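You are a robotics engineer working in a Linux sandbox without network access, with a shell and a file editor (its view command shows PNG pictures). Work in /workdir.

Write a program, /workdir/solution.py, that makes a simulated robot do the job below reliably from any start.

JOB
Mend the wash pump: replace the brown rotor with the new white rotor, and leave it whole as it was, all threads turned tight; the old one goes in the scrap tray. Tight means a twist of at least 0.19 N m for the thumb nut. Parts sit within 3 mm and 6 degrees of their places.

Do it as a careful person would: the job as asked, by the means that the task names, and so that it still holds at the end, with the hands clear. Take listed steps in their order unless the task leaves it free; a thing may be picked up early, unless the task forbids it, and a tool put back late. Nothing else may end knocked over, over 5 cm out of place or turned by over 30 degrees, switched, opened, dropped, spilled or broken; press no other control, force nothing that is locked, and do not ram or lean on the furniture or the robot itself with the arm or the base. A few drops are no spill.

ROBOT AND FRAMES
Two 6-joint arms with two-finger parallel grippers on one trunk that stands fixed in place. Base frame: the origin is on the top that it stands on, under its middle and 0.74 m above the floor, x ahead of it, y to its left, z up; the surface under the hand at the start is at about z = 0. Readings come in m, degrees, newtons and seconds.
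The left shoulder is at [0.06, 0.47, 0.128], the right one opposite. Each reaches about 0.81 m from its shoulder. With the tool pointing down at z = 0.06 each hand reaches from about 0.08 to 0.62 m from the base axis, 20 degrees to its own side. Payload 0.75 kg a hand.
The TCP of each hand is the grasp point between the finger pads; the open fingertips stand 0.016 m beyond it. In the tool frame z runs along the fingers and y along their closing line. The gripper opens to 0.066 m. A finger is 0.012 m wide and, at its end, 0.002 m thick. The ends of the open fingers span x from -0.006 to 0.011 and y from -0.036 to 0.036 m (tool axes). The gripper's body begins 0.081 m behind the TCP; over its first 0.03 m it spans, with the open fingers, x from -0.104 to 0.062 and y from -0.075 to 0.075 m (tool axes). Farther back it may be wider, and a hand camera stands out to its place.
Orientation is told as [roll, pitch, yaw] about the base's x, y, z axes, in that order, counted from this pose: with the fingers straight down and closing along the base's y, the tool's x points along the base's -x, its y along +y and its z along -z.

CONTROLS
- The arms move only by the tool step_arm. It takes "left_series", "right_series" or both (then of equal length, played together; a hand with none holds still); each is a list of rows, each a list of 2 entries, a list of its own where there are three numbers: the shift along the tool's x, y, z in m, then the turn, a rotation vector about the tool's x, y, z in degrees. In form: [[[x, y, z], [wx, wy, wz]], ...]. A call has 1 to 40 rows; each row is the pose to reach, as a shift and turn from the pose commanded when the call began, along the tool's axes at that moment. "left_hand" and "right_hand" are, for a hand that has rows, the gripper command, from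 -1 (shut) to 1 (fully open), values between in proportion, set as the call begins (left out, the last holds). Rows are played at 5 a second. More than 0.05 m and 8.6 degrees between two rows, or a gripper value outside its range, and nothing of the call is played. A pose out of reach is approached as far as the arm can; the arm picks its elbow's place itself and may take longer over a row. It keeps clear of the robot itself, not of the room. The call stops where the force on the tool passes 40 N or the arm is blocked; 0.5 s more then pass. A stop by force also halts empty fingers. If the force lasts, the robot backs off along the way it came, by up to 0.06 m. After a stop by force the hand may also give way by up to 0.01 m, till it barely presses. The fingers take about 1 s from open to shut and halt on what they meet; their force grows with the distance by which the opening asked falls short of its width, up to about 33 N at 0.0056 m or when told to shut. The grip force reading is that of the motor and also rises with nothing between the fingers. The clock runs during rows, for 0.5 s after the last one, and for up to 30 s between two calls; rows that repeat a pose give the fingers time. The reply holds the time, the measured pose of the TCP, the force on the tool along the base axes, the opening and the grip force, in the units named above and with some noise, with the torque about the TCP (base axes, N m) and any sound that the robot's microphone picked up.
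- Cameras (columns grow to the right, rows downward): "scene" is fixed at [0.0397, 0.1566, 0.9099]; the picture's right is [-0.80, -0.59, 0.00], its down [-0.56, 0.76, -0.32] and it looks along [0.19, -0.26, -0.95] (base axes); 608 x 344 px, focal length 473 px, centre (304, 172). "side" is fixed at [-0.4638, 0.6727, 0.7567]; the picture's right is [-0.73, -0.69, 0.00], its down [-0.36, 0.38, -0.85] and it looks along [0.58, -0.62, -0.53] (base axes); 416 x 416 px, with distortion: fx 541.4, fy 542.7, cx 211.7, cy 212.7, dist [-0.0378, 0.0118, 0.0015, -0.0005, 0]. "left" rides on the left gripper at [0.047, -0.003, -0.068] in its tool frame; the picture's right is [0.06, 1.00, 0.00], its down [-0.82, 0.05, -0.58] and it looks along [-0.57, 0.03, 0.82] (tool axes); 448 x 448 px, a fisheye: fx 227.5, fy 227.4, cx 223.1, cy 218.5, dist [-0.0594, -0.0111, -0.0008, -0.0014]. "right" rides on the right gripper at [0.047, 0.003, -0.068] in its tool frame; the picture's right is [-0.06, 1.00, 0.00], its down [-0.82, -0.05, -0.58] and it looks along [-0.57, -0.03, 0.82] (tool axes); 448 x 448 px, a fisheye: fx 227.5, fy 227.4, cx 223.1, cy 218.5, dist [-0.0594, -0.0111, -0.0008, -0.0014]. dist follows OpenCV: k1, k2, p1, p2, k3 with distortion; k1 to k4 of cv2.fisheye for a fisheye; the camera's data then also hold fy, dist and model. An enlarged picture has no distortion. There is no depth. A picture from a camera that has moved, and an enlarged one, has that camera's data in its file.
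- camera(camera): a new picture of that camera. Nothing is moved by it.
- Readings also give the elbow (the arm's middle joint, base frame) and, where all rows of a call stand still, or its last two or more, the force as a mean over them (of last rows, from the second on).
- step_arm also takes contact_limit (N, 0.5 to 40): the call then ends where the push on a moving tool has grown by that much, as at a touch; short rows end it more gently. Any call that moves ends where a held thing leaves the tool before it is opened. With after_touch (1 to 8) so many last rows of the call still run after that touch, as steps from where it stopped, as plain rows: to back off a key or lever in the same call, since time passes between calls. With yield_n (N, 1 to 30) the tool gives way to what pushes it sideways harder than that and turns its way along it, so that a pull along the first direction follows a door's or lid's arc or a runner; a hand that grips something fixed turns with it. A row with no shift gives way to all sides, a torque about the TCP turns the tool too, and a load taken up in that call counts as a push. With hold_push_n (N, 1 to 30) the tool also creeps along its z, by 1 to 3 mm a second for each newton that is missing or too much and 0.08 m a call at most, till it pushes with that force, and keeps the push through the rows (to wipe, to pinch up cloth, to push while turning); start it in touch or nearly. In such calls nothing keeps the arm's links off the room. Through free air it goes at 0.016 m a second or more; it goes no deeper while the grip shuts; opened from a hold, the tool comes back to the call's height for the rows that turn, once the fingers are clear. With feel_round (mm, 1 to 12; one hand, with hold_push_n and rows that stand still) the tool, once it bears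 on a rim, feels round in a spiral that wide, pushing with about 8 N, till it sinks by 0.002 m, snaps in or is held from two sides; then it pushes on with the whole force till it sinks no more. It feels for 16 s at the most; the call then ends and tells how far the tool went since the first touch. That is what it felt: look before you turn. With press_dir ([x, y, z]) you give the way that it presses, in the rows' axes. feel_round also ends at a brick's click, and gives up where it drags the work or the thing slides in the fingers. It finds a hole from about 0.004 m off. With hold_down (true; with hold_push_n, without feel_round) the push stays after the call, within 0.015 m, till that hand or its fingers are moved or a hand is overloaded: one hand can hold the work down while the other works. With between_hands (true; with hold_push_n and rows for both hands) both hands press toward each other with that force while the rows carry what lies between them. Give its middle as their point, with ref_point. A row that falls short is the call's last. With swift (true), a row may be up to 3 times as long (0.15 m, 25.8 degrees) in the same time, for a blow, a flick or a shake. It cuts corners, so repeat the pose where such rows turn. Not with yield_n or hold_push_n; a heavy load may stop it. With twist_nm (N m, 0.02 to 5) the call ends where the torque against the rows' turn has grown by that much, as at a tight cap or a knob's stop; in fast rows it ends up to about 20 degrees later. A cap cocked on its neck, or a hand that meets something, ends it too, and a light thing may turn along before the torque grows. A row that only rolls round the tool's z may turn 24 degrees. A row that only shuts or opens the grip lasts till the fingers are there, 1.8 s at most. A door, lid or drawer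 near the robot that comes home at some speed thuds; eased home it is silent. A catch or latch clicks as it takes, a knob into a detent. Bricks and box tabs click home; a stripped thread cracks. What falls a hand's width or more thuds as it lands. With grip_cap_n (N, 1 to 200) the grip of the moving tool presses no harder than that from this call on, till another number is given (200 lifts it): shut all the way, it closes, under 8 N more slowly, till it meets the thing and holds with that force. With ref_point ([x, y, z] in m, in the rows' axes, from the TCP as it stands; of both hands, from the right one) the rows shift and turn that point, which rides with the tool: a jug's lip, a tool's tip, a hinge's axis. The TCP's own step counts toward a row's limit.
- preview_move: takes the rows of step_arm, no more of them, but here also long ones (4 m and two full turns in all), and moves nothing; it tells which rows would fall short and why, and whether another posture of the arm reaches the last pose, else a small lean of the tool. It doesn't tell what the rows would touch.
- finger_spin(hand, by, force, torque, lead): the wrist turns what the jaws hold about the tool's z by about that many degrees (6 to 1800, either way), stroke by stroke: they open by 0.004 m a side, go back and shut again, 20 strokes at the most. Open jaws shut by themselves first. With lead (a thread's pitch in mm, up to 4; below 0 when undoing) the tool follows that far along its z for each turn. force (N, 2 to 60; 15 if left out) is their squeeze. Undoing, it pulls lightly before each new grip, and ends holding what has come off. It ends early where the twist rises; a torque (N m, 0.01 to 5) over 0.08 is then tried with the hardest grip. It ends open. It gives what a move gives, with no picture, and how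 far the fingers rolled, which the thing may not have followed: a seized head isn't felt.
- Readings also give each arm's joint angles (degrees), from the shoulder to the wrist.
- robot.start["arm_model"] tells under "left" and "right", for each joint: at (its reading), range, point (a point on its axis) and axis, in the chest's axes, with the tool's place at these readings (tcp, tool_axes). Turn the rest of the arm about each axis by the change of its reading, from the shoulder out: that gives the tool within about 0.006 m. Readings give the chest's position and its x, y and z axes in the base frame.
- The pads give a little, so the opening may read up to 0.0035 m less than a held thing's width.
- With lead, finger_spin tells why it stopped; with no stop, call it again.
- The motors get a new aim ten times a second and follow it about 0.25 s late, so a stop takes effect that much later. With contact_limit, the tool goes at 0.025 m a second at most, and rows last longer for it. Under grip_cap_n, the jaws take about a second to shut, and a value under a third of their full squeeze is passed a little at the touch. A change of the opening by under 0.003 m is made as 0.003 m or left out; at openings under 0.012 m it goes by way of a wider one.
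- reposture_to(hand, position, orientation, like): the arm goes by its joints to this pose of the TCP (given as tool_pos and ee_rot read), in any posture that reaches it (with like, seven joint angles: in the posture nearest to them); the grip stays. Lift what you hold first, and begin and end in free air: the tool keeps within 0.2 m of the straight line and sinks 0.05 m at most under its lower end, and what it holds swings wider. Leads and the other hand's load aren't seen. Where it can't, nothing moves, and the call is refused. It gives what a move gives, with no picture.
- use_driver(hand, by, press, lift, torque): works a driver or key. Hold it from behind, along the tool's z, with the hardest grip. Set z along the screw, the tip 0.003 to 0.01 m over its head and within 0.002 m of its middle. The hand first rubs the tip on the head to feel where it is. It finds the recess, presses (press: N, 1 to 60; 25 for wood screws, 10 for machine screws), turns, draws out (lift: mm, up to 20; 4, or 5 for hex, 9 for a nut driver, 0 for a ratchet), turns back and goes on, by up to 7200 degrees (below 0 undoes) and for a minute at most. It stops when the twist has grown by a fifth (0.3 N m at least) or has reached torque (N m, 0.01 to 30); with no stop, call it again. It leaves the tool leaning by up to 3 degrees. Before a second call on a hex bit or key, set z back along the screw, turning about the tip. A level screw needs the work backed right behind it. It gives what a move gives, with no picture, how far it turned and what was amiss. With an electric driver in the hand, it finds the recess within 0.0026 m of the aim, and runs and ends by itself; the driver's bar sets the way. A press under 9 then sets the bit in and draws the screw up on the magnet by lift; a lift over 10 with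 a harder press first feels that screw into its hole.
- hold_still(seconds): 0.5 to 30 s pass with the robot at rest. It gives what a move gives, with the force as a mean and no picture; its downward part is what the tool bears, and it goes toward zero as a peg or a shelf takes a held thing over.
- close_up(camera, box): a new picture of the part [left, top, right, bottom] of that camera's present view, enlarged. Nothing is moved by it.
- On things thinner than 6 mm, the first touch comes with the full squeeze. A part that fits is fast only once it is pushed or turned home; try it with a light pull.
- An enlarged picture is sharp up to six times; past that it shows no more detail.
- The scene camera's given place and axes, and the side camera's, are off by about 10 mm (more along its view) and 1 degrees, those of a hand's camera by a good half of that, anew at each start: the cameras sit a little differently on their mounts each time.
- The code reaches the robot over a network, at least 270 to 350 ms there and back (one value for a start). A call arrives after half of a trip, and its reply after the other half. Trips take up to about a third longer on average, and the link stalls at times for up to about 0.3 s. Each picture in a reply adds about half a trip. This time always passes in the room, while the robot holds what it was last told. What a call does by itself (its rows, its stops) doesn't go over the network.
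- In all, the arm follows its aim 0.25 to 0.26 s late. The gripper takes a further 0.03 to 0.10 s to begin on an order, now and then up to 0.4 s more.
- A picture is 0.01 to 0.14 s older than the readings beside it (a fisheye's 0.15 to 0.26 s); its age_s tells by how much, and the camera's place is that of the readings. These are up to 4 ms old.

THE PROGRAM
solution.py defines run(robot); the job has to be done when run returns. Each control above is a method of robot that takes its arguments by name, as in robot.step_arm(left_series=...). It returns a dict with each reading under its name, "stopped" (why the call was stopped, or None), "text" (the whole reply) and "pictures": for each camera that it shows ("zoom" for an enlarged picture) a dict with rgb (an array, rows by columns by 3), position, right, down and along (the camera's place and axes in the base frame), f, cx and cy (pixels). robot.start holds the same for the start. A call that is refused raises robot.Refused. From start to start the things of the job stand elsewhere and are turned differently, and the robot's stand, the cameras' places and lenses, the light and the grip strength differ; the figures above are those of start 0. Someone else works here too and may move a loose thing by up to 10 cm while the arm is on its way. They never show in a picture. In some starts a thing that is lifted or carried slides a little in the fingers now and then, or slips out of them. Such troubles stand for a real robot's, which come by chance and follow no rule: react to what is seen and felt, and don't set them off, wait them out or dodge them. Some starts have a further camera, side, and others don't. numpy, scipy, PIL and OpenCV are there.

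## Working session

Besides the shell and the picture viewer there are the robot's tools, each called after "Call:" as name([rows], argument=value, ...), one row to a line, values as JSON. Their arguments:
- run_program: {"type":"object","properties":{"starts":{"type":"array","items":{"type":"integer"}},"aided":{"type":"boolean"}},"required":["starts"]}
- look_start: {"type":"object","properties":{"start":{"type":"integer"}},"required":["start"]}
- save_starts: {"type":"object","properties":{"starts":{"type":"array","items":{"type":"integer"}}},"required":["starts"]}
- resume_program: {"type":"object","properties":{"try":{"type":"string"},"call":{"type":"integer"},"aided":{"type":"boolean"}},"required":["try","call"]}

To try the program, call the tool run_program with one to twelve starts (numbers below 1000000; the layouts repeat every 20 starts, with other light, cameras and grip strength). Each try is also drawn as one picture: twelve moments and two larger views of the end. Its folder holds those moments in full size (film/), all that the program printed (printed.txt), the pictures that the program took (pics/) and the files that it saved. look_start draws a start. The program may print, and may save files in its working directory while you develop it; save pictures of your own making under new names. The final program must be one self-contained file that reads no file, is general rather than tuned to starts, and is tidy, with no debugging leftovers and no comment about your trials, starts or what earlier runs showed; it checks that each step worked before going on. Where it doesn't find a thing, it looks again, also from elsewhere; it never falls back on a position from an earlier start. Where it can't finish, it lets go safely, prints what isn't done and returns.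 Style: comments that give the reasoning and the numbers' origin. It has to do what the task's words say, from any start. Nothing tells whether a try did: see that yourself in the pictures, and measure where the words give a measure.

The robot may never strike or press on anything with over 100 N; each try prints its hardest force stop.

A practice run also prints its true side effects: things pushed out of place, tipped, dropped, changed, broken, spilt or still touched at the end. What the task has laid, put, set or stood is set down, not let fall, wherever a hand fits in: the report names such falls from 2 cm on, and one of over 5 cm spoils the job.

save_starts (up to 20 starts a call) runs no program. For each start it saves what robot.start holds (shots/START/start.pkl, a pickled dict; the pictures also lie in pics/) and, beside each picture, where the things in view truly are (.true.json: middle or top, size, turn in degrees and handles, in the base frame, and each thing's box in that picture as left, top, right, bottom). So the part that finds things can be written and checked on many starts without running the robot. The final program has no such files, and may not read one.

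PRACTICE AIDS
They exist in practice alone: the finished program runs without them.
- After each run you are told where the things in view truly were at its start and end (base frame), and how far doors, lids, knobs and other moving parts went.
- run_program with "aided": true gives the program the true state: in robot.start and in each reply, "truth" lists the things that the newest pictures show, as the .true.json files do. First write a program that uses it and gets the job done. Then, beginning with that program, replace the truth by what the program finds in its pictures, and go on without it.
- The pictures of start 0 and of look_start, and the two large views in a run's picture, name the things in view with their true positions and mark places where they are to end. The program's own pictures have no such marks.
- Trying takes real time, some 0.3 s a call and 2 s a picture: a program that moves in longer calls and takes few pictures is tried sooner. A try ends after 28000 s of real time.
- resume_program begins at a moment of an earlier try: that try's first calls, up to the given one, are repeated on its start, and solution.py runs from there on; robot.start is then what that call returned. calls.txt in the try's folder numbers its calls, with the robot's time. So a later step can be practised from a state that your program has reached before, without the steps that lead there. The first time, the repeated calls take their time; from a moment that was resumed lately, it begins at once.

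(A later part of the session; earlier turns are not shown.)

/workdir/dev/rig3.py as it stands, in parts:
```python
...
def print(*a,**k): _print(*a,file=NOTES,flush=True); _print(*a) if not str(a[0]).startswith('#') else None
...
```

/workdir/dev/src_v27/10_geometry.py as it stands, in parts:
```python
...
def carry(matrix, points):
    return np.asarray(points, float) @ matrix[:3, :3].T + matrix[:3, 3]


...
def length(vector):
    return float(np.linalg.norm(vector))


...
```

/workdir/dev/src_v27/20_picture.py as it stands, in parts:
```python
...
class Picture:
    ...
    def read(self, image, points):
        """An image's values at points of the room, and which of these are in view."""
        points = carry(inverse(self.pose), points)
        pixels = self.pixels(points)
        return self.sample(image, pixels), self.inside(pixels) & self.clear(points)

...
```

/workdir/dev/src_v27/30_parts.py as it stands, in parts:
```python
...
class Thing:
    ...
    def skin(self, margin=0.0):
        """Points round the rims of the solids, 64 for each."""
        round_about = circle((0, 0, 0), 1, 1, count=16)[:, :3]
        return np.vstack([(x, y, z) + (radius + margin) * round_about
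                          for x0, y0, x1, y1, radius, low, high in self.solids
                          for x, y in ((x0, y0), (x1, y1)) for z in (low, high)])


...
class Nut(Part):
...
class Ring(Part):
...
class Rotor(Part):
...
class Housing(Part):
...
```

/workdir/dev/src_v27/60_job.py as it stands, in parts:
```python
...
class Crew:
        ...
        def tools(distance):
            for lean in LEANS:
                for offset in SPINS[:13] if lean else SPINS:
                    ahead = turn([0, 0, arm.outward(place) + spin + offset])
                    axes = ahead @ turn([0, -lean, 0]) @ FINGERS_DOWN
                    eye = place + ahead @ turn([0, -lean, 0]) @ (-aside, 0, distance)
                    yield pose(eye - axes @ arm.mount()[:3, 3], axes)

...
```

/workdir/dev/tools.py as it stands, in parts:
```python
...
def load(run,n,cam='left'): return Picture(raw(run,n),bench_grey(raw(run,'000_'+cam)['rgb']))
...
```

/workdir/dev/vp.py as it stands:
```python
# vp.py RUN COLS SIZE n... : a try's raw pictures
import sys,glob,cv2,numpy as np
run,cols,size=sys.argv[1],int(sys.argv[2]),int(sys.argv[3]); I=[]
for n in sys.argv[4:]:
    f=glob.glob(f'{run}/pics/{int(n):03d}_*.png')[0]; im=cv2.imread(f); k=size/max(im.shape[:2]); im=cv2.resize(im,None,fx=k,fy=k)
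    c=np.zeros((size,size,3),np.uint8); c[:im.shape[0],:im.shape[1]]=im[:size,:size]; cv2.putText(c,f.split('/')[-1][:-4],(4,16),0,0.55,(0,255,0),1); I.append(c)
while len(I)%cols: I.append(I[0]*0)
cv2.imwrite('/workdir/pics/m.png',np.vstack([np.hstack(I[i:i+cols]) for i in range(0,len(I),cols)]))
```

```bash
cd /workdir; cat src/*.py > solution.py; cat runs/029_start0/printed.txt; ls runs/023_start211; cat runs/023_start211/printed.txt | head; grep -n "judge\|plan_righting" runs/023_start211/notes.txt | tail -12 | cut -c1-220
```

```text
width 66.10000000000001
66 spin 0 lean 25 [(12, 107.5)]
66 spin 0 lean 45 [(12, 101.5)]
66 spin 90 lean 25 [(12, 143.5)]
66 spin 90 lean 45 [(12, 137.5)]
width 25.2
25 spin 0 lean 25 [(6, 112.0), (12, 115.0), (20, 116.5), (40, 121.0)]
25 spin 0 lean 45 [(6, 104.5), (12, 109.0), (20, 115.0), (40, 121.0)]
25 spin 90 lean 25 [(6, 125.5), (12, 125.5), (20, 125.5), (40, 127.0)]
25 spin 90 lean 45 [(6, 118.0), (12, 119.5), (20, 124.0), (40, 124.0)]
bearing [(0, 100.0), (10, 103.0), (20, 106.0), (30, 106.0), (40, 106.0), (50, 104.5), (60, 100.0), (70, 97.0), (80, 95.5), (90, 100.0)]
calls.txt
film
film.png
log.pkl
notes.txt
pics
printed.txt
snaps.pkl
solution.py
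injected slip second thumb nutcarry; trying again
there is no room to take the second thumb nut; trying again
there is no room to take the second thumb nut; trying again
Stopped, since there is no room to take the second thumb nut. Not done: take off the second thumb nut, take off the housing, take off the diffuser ring, put the brown rotor in the scrap tray, put in the white rotor, put in the diffuser ring, put in the housing, screw on the first thumb nut, screw on the second thumb nut, check that the first thumb nut is tight, take the hands away.
real 1070 cpu 118
56:#217 t=584 plan_righting right second thumb nut
62:#229 t=622 plan_righting right second thumb nut
68:#241 t=661 plan_righting right second thumb nut
```

```bash
cd /workdir; cat dev/t44.py; echo ----; cat dev/t27.py; echo ----; cat dev/t42.py; echo ---; cat dev/res.py; echo ---; sed -n 40,70p runs/023_start211/notes.txt | cut -c1-250; cat dev/m10.py; cat dev/exp_slip.py
```

```text
exec(open('/workdir/dev/t27.py').read())
for run,step,call,name in (('023_start211',5,217,'second thumb nut'),('023_start218',8,309,'brown rotor')):
    job,LOG=replay('/workdir/runs/'+run,step,call); h=[t for t in job.bench.things if t.name==name][0]; arm=job.right
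    t,g=job.plan_righting(arm,h); print(run,g,None if t is None else (180-tilt_of(t),rooms(job,arm,t,opening(g))))
    if t is None: print(job.neighbour(h,[h,job.old_rotor]).name, job.plan_hold(arm,job.new_rotor,None))
----
exec(open('/workdir/dev/job.py').read())
def replay(run,step,upto):
    """state at a step, with the surveys and part fits of the log applied up to a call"""
    job,LOG=restore(run,step); job.left.held_width=job.right.held_width=0
    S,_=pickle.load(open(rundir(run)+'/snaps.pkl','rb')); first=[s for s in S if s[0]==step][0][1]
    things={t.name:t for t in job.bench.things}
    for n in range(first+1,upto+1):
        name,k,r=LOG[n]; note=r.get('note')
        if 'left_tool_pos' in r: job.link.readings=r
        if note and name=='camera': last=n
        if note:
            F=[f for f in note['fits'] if f['name']!='plate']
            if F:
                f=max(F,key=lambda f:f['share']*len(f['rows']))
                if f['share']>0.5: things[f['name']].pose=f['pose']
            if name=='camera' and LOG[n+1][0]!='close_up':
                p=Picture(list(r['pictures'].values())[0],note['grey']); p.pose=note['camera']; p.hand=(note['mount'],note['width']); job.bench.survey(p)
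    return job,LOG
def rooms(job,arm,tool,width=None,load=None):
    b=job.bench; w=width or arm.width
    o={t.name:Bench.room(NS(heights=0*b.heights-999,known=lambda ig:[t]),arm,tool,w,(),load) for t in b.known([arm.held])}
    o['map']=Bench.room(NS(heights=b.heights,known=lambda ig:[]),arm,tool,w,(),load)
    return {k:round(v,1) for k,v in o.items() if v<30}
def note(*a): pass
----
exec(open('/workdir/dev/t27.py').read())
for run,step,call,name in (('023_start211',5,217,'second thumb nut'),('023_start218',8,309,'brown rotor')):
    job,LOG=replay('/workdir/runs/'+run,step,call); h=[t for t in job.bench.things if t.name==name][0]; arm=job.right
    print(run,h.middle,tilt_of(h.pose),arm.shoulder,arm.chain.range.tolist(),[(t.name,t.pose[:3,3].round()) for t in job.bench.known()])
    for arm in (job.right,job.left):
      level=np.degrees(np.arctan2(h.pose[2,1],h.pose[2,0]))
      for point,girth,endwise in [(None,h.girth,False)]+h.spare_grips:
        why={}; best=(-99,)
        for lean,spin in product([l for l in sorted(range(-178,179,4),key=abs) if not endwise or abs(l)==90],SPINS):
            hold=h.hold(lean,level+spin+180*(lean>0),point,endwise); t=h.pose@hold
            if tilt_of(t)>180-SLANT:
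                short=max(0,2.5-lowest_tip(t,opening(girth))); t=raised(t,short)
                w='short' if short>=6 else 'closes' if distances(carry(hold,hand_points(girth+3)),h.solids).min()<=0 else 'back' if not arm.reaches(t@pose((0,0,-90))) else 'reach' if not arm.reaches(t) else 'lift' if not arm.reaches(raised(t,60)) else 'room'
                why[w]=why.get(w,0)+1
                if w=='room':
                    r=job.choose(arm,[t],opening(girth),lift=60)[1]
                    if r>best[0]: best=(r,lean,spin,rooms(job,arm,t,opening(girth)))
        print('   ',arm.side,point,girth,why,best)
---
# res.py RUNDIR STEP [CALL] -> dev/resume.py ; prints the call number
import pickle,sys,base64,zlib
S,F=pickle.load(open(sys.argv[1]+'/snaps.pkl','rb')); i,call,text=[s for s in S if s[0]==int(sys.argv[2])][0]
F['pictures']={k:{**v,'rgb':v['rgb'][::4,::4]} for k,v in F['pictures'].items()}
pack=lambda o:f"pickle.loads(zlib.decompress(base64.b64decode('{base64.b64encode(zlib.compress(pickle.dumps(o))).decode()}')))"
since=[]
if len(sys.argv)>3:
    LOG=pickle.load(open(sys.argv[1]+'/log.pkl','rb')); off=S[0][1]
    since=[(k,{a:b for a,b in r.items() if a not in('pictures','text','truth','note')}) for name,k,r in LOG[call-off+1:int(sys.argv[3])-off+1] if name=='step_arm']; call=int(sys.argv[3])
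open('/workdir/dev/resume.py','w').write(f"\nRESUME=({i},'{text}')\nOFFSET={call}\nFIRST={pack(F)}\nSINCE={pack(since)}\n")
print('call',call)
---
#143 t=387 back_off left
#144 t=389 find second thumb nut
#144 t=389 identify left second thumb nut  
#153 t=406 identify left second thumb nut 
#158 identify second thumb nut [192.07 154.09  32.19] | t95 y19 z33 0.72/0.33 c0.52/0.28 -89 | t64 y-88 z23 0.41/0.35 c0.43/0.27 -125
#158 t=424 identify left second thumb nut 
#163 identify second thumb nut [190.22 112.8   22.48] | t107 y86 z25 0.58/0.62 c0.51/0.38 -32 | t67 y61 z23 0.57/0.54 c0.41/0.29 -70
#163 t=436 identify left second thumb nut 
#171 t=464 identify left second thumb nut 
#176 identify second thumb nut [189.08 196.71  26.07] | t72 y124 z24 0.54/0.55 c0.43/0.17 -90 | t103 y86 z23 0.45/0.61 c0.51/0.38 -51
#176 t=482 identify left second thumb nut 
#182 t=503 calibrate right
#199 t=535 identify right second thumb nut 
#203 t=543 identify right second thumb nut 
#206 t=553 identify right second thumb nut 
#213 identify second thumb nut [  94.07 -332.82   10.97] | t87 y78 z11 1.00/0.70 c0.83/0.79 65 | t85 y-94 z11 0.55/0.34 c0.57/0.34 -58
#217 t=584 plan_righting right second thumb nut
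there is no room to take the second thumb nut; trying again
#217 t=584 back_off right
#218 t=593 find second thumb nut
#221 t=597 identify right second thumb nut 
#226 identify second thumb nut [  94.43 -333.48   16.65] | t86 y2 z16 0.90/0.93 c0.76/0.97 119 | t89 y-93 z19 0.47/0.41 c0.57/0.84 -47 | t180 y180 z13 0.40/0.48 c0.79/0.91 -51
#229 t=622 plan_righting right second thumb nut
there is no room to take the second thumb nut; trying again
#229 t=622 back_off right
#230 t=630 find second thumb nut
#233 t=634 identify right second thumb nut 
#238 identify second thumb nut [  94.53 -333.3    16.43] | t86 y116 z16 0.89/0.95 c0.77/0.98 121 | t87 y-94 z12 0.61/0.42 c0.59/0.88 -23
#241 t=661 plan_righting right second thumb nut
Stopped, since there is no room to take the second thumb nut. Not done: take off the second thumb nut, take off the housing, take off the diffuser ring, put the brown rotor in the scrap tray, put in the white rotor, put in the diffuser ring, put in t
#241 t=661 back_off right
# a fallen part that rolls up against another loose part
exec(open('/workdir/dev/m7.py').read().rsplit('if __name__',1)[0])
def fall(s,p):
    s.drops+=1; others=[q for q in s.parts.values() if q is not p and q.pose[2,3]<2]
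    for k in range(500):
        q=others[s.rng.integers(len(others))]; way=turn([0,0,s.rng.uniform(0,360)])[0]
        s.rest(p,(q.middle-75*way)[:2],s.rng.choice(p.rests[1:]),s.rng.uniform(0,360))
        if s.free(p): break
    for k in range(60):
        old=p.pose; p.pose=shifted(old,2*way)
        if not s.free(p): p.pose=old; break
    s.say('DROP',p.name,p.middle.round(),round(tilt_of(p.pose)),'by',q.name)
World.fall=fall
_nb=Repair.neighbour
def nb(s,part,spared): o=_nb(s,part,spared); W.say('>> neighbour',o.name); return o
Repair.neighbour=nb
if __name__=='__main__':
    A=sys.argv[1:]; L=range(*map(int,A[0].split(':'))) if ':' in A[0] else [int(x) for x in A]; V=len(L)<3
    for r in Pool(2).imap(case,L): print(r,end='',flush=True)

# ---- experiment: let parts slip ----
SL=dict(rng=None,n=0)
def _let_go(arm,why):
    part=arm.held; arm.held=None; arm.fingers(min(66,arm.width+25)); arm.link.call('hold_still',seconds=1.0); arm.fingers(0); arm.held=part
    note('INJECT',part.name,why,part.middle,arm.width)
    if arm.has_lost: raise Slip('injected slip '+part.name+why)
_lift=Repair.lift
def _lift2(self,arm,part):
    if SL['rng'] is None:
        SL['rng']=r=np.random.default_rng(int(self.link.robot.start['pictures']['left']['rgb'].astype(np.int64).sum()))
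        keys=[(n,w) for n in ('first thumb nut','second thumb nut','housing','diffuser ring') for w in (0,1)]+[('brown rotor',0),('white rotor',0)]
        p=np.array([1,1,1,1,1,1,1,1,2,2.]); SL['plan']={keys[k]:r.choice(['top','carry'],p=[.4,.6]) for k in r.choice(10,NSLIP,False,p/p.sum())}; note('PLAN',SL['plan'])
    r=SL['rng']; back=int(self.tray is not None and not isinstance(part,Rotor)); how=SL['plan'].pop((part.name,back),None)
    _lift(self,arm,part)
    if how=='carry':
        t=raised(arm.tool,45); arm.move(t); way=unit((self.plate.pose[:3,3]-t[:3,3] if not self.on_pump(part) else arm.shoulder-t[:3,3])*(1,1,0))
        arm.move(shifted(t,way*r.uniform(15,70)))
    if how: _let_go(arm,how)
Repair.lift=_lift2
NSLIP=3
```

```bash
cd /workdir; cat dev/job.py; cat dev/m7.py; OMP_NUM_THREADS=1 python dev/t42.py 2>&1 | head -8 | cut -c1-600; python dev/vp.py runs/023_start211 3 500 $(ls runs/023_start211/pics | grep png | tail -9 | head -6 | cut -c1-3)
```

```text
exec(open('/workdir/dev/tools.py').read())
import io,zlib,base64
from types import SimpleNamespace as NS
def restore(run,step):
    S,F=pickle.load(open(rundir(run)+'/snaps.pkl','rb')); i,call,text=[s for s in S if s[0]==step][0]
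    LOG=getlog(run); job=Repair(NS(start=LOG[0][2]))
    class U(pickle.Unpickler):
        def persistent_load(s,i): return job.link if i=='link' else None if i=='none' else globals()[i]
    job.__dict__.update(U(io.BytesIO(zlib.decompress(base64.b64decode(text)))).load())
    job.link.readings=[r for _,_,r in LOG[:call-S[0][1]+1] if 'left_tool_pos' in r][-1]
    return job,LOG
def benchmap(job,k=3):
    b=job.bench; im=np.zeros(b.bare.shape+(3,),np.uint8); im[b.bare]=(120,120,120); im[b.clutter]=(0,0,200); im[b.heights>0]=(0,140,255)
    for t in b.known():
        d=distances(carry(inverse(t.pose),GRID.reshape(-1,3)+[0,0,t.solids[0][5]+1]),t.solids).reshape(b.bare.shape); im[d<0]=(255,100,0)
    return cv2.resize(im[::-1,::-1],None,fx=k,fy=k,interpolation=cv2.INTER_NEAREST)
# one fallen part, to be stood up on bare bench
exec(open('/workdir/dev/mock.py').read().split("if __name__")[0])
def case(seed):
    global W
    rng=np.random.default_rng(seed); layout=seed%20; W=World(layout,seed,0); W.roll=0.7; job=Repair(W); t=time.process_time()
    job.plate.pose=job.motor.pose=W.plate.pose; job.leaflet.pose=W.leaflet.pose; job.tray=find_tray(NS(pose=raised(W.tray.pose,500)))
    order=job.nuts+[job.housing,job.ring,job.old_rotor,job.new_rotor]; k=rng.integers(6); k=int(os.environ.get('K',k)); part=order[k]
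    for p in order: p.pose=W.parts[p.name].pose
    for a in(job.left,job.right): a.learnt=True
    for y in(-200,200): job.bench.survey(NS(pose=pose((200,y,400))))
    for a in(job.left,job.right): a.move(job.rest_pose(a))
    for p in order[:min(k,4)]:
        p.pose=W.parts[p.name].pose=upright(job.bench.free_places(p,job.parking(job.left),35)[0]); job.bench.survey(NS(pose=pose((200,200,400))))
    if k==5: job.old_rotor.pose=W.parts['brown rotor'].pose=upright(job.tray)
    job.working=job.arm_for(part,part.middle); W.fall(W.parts[part.name]); part.lose(); picks=[]
    g=job.grasp
    def grasp(arm,p,girth): g(arm,p,girth); picks.append((arm.side[0],round(girth),round(p.lean)))
    job.grasp=grasp
    class O:
        def write(s,x): x.strip() and W.say('>>',x)
    ok=True
    with contextlib.redirect_stdout(O()):
        try: job.persist(lambda:job.move_part(part,lambda p:p.stands and p.pose[2,3]<5 and len(picks)>0))
        except Trouble as e: ok=False; W.say('STOP',e)
    return f'{seed} {"ok" if ok else "FAIL"} cpu {time.process_time()-t:.0f} {W.log[0]} {picks}\n'+''.join('      '+l+'\n' for l in W.log[1:] if '>>' in l or not ok or V)+''.join(f'      !! {k} {v:.1f}\n' for k,v in W.hits.items())
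if __name__=='__main__':
    A=sys.argv[1:]; L=range(*map(int,A[0].split(':'))) if ':' in A[0] else [int(x) for x in A]; V=len(L)<3
    for r in Pool(2).imap(case,L): print(r,end='',flush=True)
023_start211 [  93.16 -333.2    17.21] 89.35456440453808 [  60.2 -469.9  127.9] [[-175.0, 175.0], [-104.0, 70.0], [2.0, 178.0], [-175.0, 175.0], [-105.0, 126.0], [-175.0, 175.0]] [('plate', array([262., 152.,   0.])), ('motor', array([262., 152.,  -0.])), ('mast', array([-16.,  23.,  -0.])), ('leaflet', array([536., 104.,   0.])), ('first thumb nut', array([232., 319.,   1.])), ('second thumb nut', array([  86., -332.,   17.])), ('housing', array([262., 152.,  58.])), ('diffuser ring', array([262., 152.,  58.])), ('brown rotor', array([262., 152.,  32.])), ('white rotor', array([401., 134.,  -
    right None 24.4 {'reach': 79, 'back': 90, 'room': 77} (np.float64(-5.708415533081805), -74, -45, {'mast': np.float64(-5.7), 'second thumb nut': np.float64(2.5), 'map': np.float64(2.5)})
    right (0, 0, 7) 14 {'reach': 2, 'back': 10, 'room': 2} (np.float64(1.7886022334013063), -90, -30, {'mast': np.float64(1.8), 'second thumb nut': np.float64(5.5), 'map': np.float64(9.3)})
    left None 24.4 {'back': 246} (-99,)
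    left (0, 0, 7) 14 {'back': 14} (-99,)
023_start218 [202.47  26.24  12.39] 76.51679338574233 [  60.  -470.1  128. ] [[-175.0, 175.0], [-104.0, 70.0], [2.0, 178.0], [-175.0, 175.0], [-105.0, 126.0], [-175.0, 175.0]] [('plate', array([190., 149.,   0.])), ('motor', array([190., 149.,   0.])), ('mast', array([18., 17., -0.])), ('leaflet', array([352.,  60.,   0.])), ('first thumb nut', array([217., 319.,   1.])), ('second thumb nut', array([153., 301.,   0.])), ('housing', array([299., 397.,   1.])), ('diffuser ring', array([ 73., 288.,  -1.])), ('brown rotor', array([187.,  42.,   7.])), ('white rotor', array([222.,  41.,   0.]))]
    right None 34.0 {'room': 146, 'back': 66, 'short': 40} (np.float64(-4.516038462994368), -46, 0, {'leaflet': np.float64(9.4), 'brown rotor': np.float64(5.5), 'white rotor': np.float64(-4.2), 'map': np.float64(6.4)})
    right (0, 0, 19) 19 {'closes': 99, 'short': 60, 'room': 42, 'back': 51} (np.float64(-7.380170430330071), -70, 0, {'plate': np.float64(26.0), 'motor': np.float64(-0.8), 'mast': np.float64(22.8), 'brown rotor': np.float64(1.8), 'white rotor': np.float64(-7.4), 'map': np.float64(-0.1)})
```

View /workdir/pics/m.png

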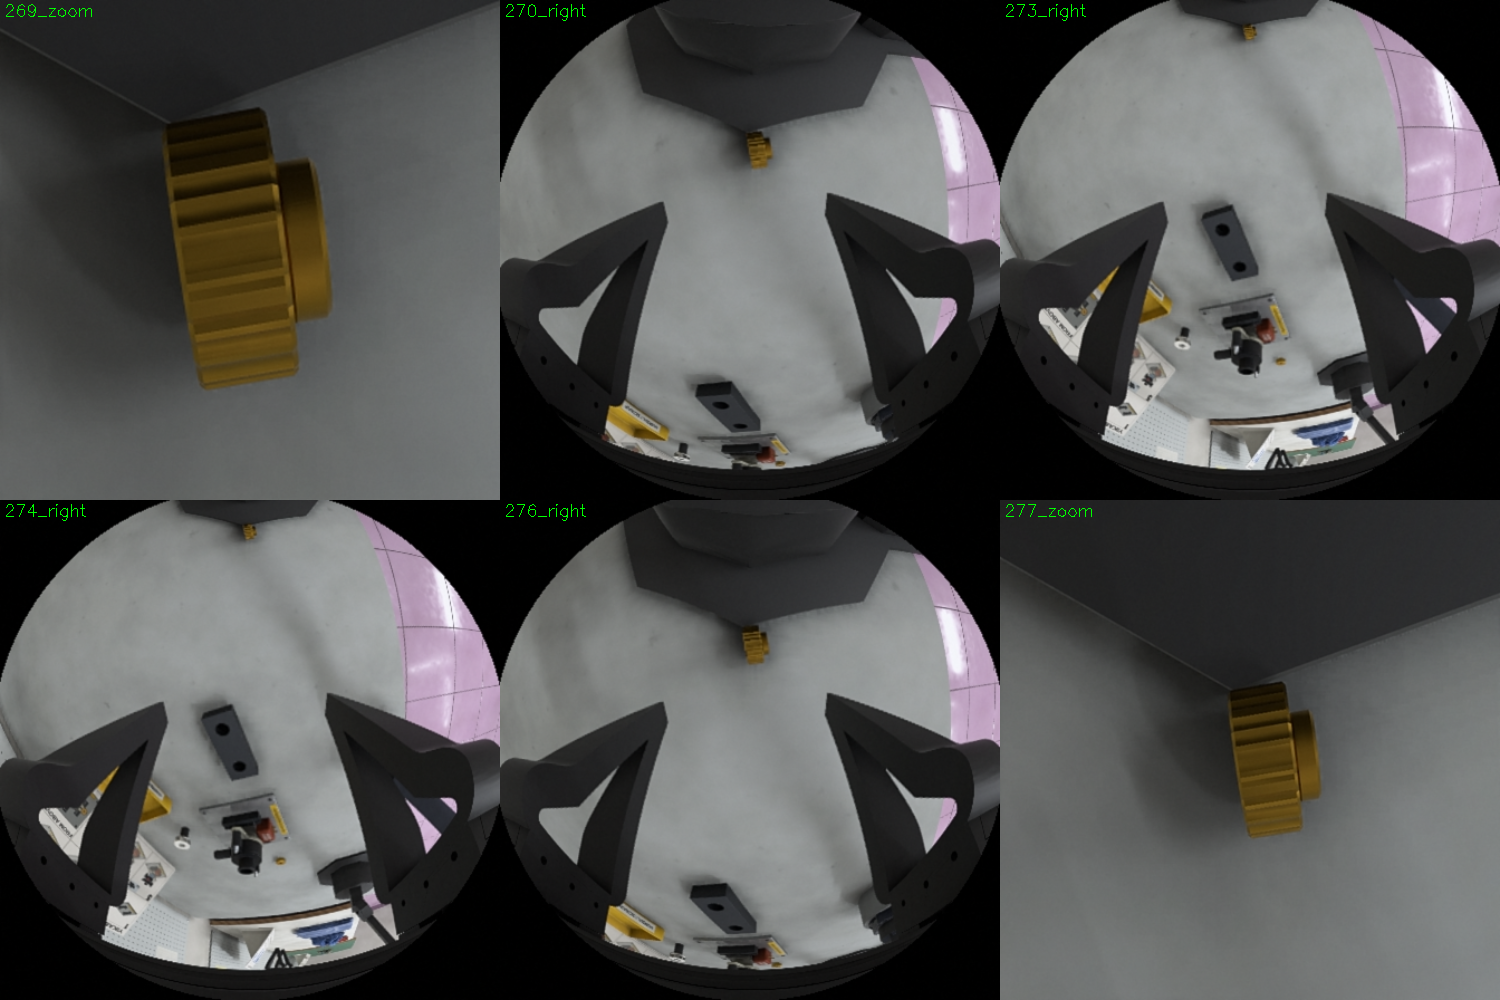

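```bash
cd /workdir; cat dev/ed.py; grep -n "endwise\|self.mast\|spare_grips" src/*.py dev/mock.py dev/rig3.py
```

```text
def sub(f,a,b,n=1):
    f='/workdir/'+f; s=open(f).read(); assert s.count(a)>=1,(f,a); open(f,'w').write(s.replace(a,b) if n==0 else s.replace(a,b,n))
def between(f,a,b,new):
    f='/workdir/'+f; s=open(f).read(); i=s.index(a); j=s.index(b,i) if b else len(s); open(f,'w').write(s[:i]+new+s[j:])
src/30_parts.py:148:    spare_grips are other ways to take it when it has fallen: a point, the width
src/30_parts.py:189:    def hold(self, lean, spin, point=None, endwise=False):
src/30_parts.py:194:        axes = turn([0, 0, spin]) @ turn([0, -lean, 0]) @ FINGERS_DOWN @ turn([0, 0, 90 * endwise])
src/30_parts.py:229:    spare_grips = [((0, 0, 7), 14, True)]
src/30_parts.py:251:    spare_grips = [((0, 0, 12.5), 25, True)]
src/30_parts.py:281:    spare_grips = [((0, 0, 19), 19, False), ((0, 0, 7), 19, False), ((0, 0, 23), 46, True)]
src/30_parts.py:307:    spare_grips = [((0, 0, 51), 29.2, False), ((0, 0, 16), 57.5, False)] + [((0, y, 16), 16, False) for y in STUDS]
src/60_job.py:28:        self.mast, self.leaflet = Mast("mast", np.eye(4)), Leaflet("leaflet")
src/60_job.py:29:        self.bench = Bench([self.plate, self.motor, self.mast, self.leaflet])
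src/60_job.py:41:                room = min(room, max(-2, self.bench.room(arm, lower, width, [arm.held, self.mast, self.leaflet], load)))
src/60_job.py:257:        self.mast.pose = pose(np.mean([each.errors[8:11] for each in (self.left, self.right) if each.learnt], axis=0))
src/70_mend.py:59:        past_mast = distances(self.mast.pose[None, :3, 3], [(*able[0].shoulder[:2], *place[:2], 80, -99, 99)])[0] < 0
src/70_mend.py:71:        tall, eye = (self.mast, self.leaflet), picture.pose[:3, 3]
src/70_mend.py:205:        def tools(leans, point, girth, endwise):
src/70_mend.py:206:            for lean, spin in product([lean for lean in leans if not endwise or abs(lean) == 90], SPINS):
src/70_mend.py:207:                hold = part.hold(lean, level + spin + 180 * (lean > 0), point, endwise)
src/70_mend.py:220:        for leans, (point, girth, endwise) in product((good, poor), [(None, part.girth, False)] + part.spare_grips):
src/70_mend.py:221:            tool, room = self.choose(arm, tools(leans, point, girth, endwise), opening(girth), lift=60, enough=2)
```

```bash
cd /workdir; cat > dev/t47.py <<'E'
# height error of parts that rest on the bench, by distance from the plate
exec(open('/workdir/dev/tools.py').read())
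P={'nut':Nut('n',0),'housing':Housing('h'),'ring':Ring('r'),'rotor':Rotor('r')}
rows=[]
for f in sorted(glob.glob('/workdir/runs/023_*/log.pkl')):
    LOG=pickle.load(open(f,'rb'))
    for _,_,r in LOG:
        n=r.get('note')
        if n and len(n['fits'])==1:
            x=n['fits'][0]; k=[k for k in P if k in x['name']]
            if k and x['share']>0.85 and not x['held']:
                b=carry(x['pose'],P[k[0]].skin())[:,2].min()
                if b<14: rows.append((length((x['pose']-x['plate'])[:2,3]),b,length(x['pose'][:2,3]-(60,470 if n['side']=='left' else -470))))
R=np.array(rows)
for lo,hi in ((90,150),(150,200),(200,260),(260,350),(350,700)):
    k=(R[:,0]>lo)&(R[:,0]<hi); print(lo,hi,k.sum(),np.percentile(R[k,1],[0,5,25,50,75,95,100]) if k.any() else '')
E
OMP_NUM_THREADS=1 python dev/t47.py
```

```text
90 150 34 [-2.11 -0.87 -0.41 -0.11  0.18  0.41  0.49]
150 200 44 [-3.56 -0.8  -0.51  0.19  0.67  3.66  4.59]
200 260 24 [-1.71 -0.81  0.26  0.45  0.88  4.33  5.89]
260 350 10 [-0.52 -0.4  -0.11  0.32  3.44  4.2   4.35]
350 700 0 
```

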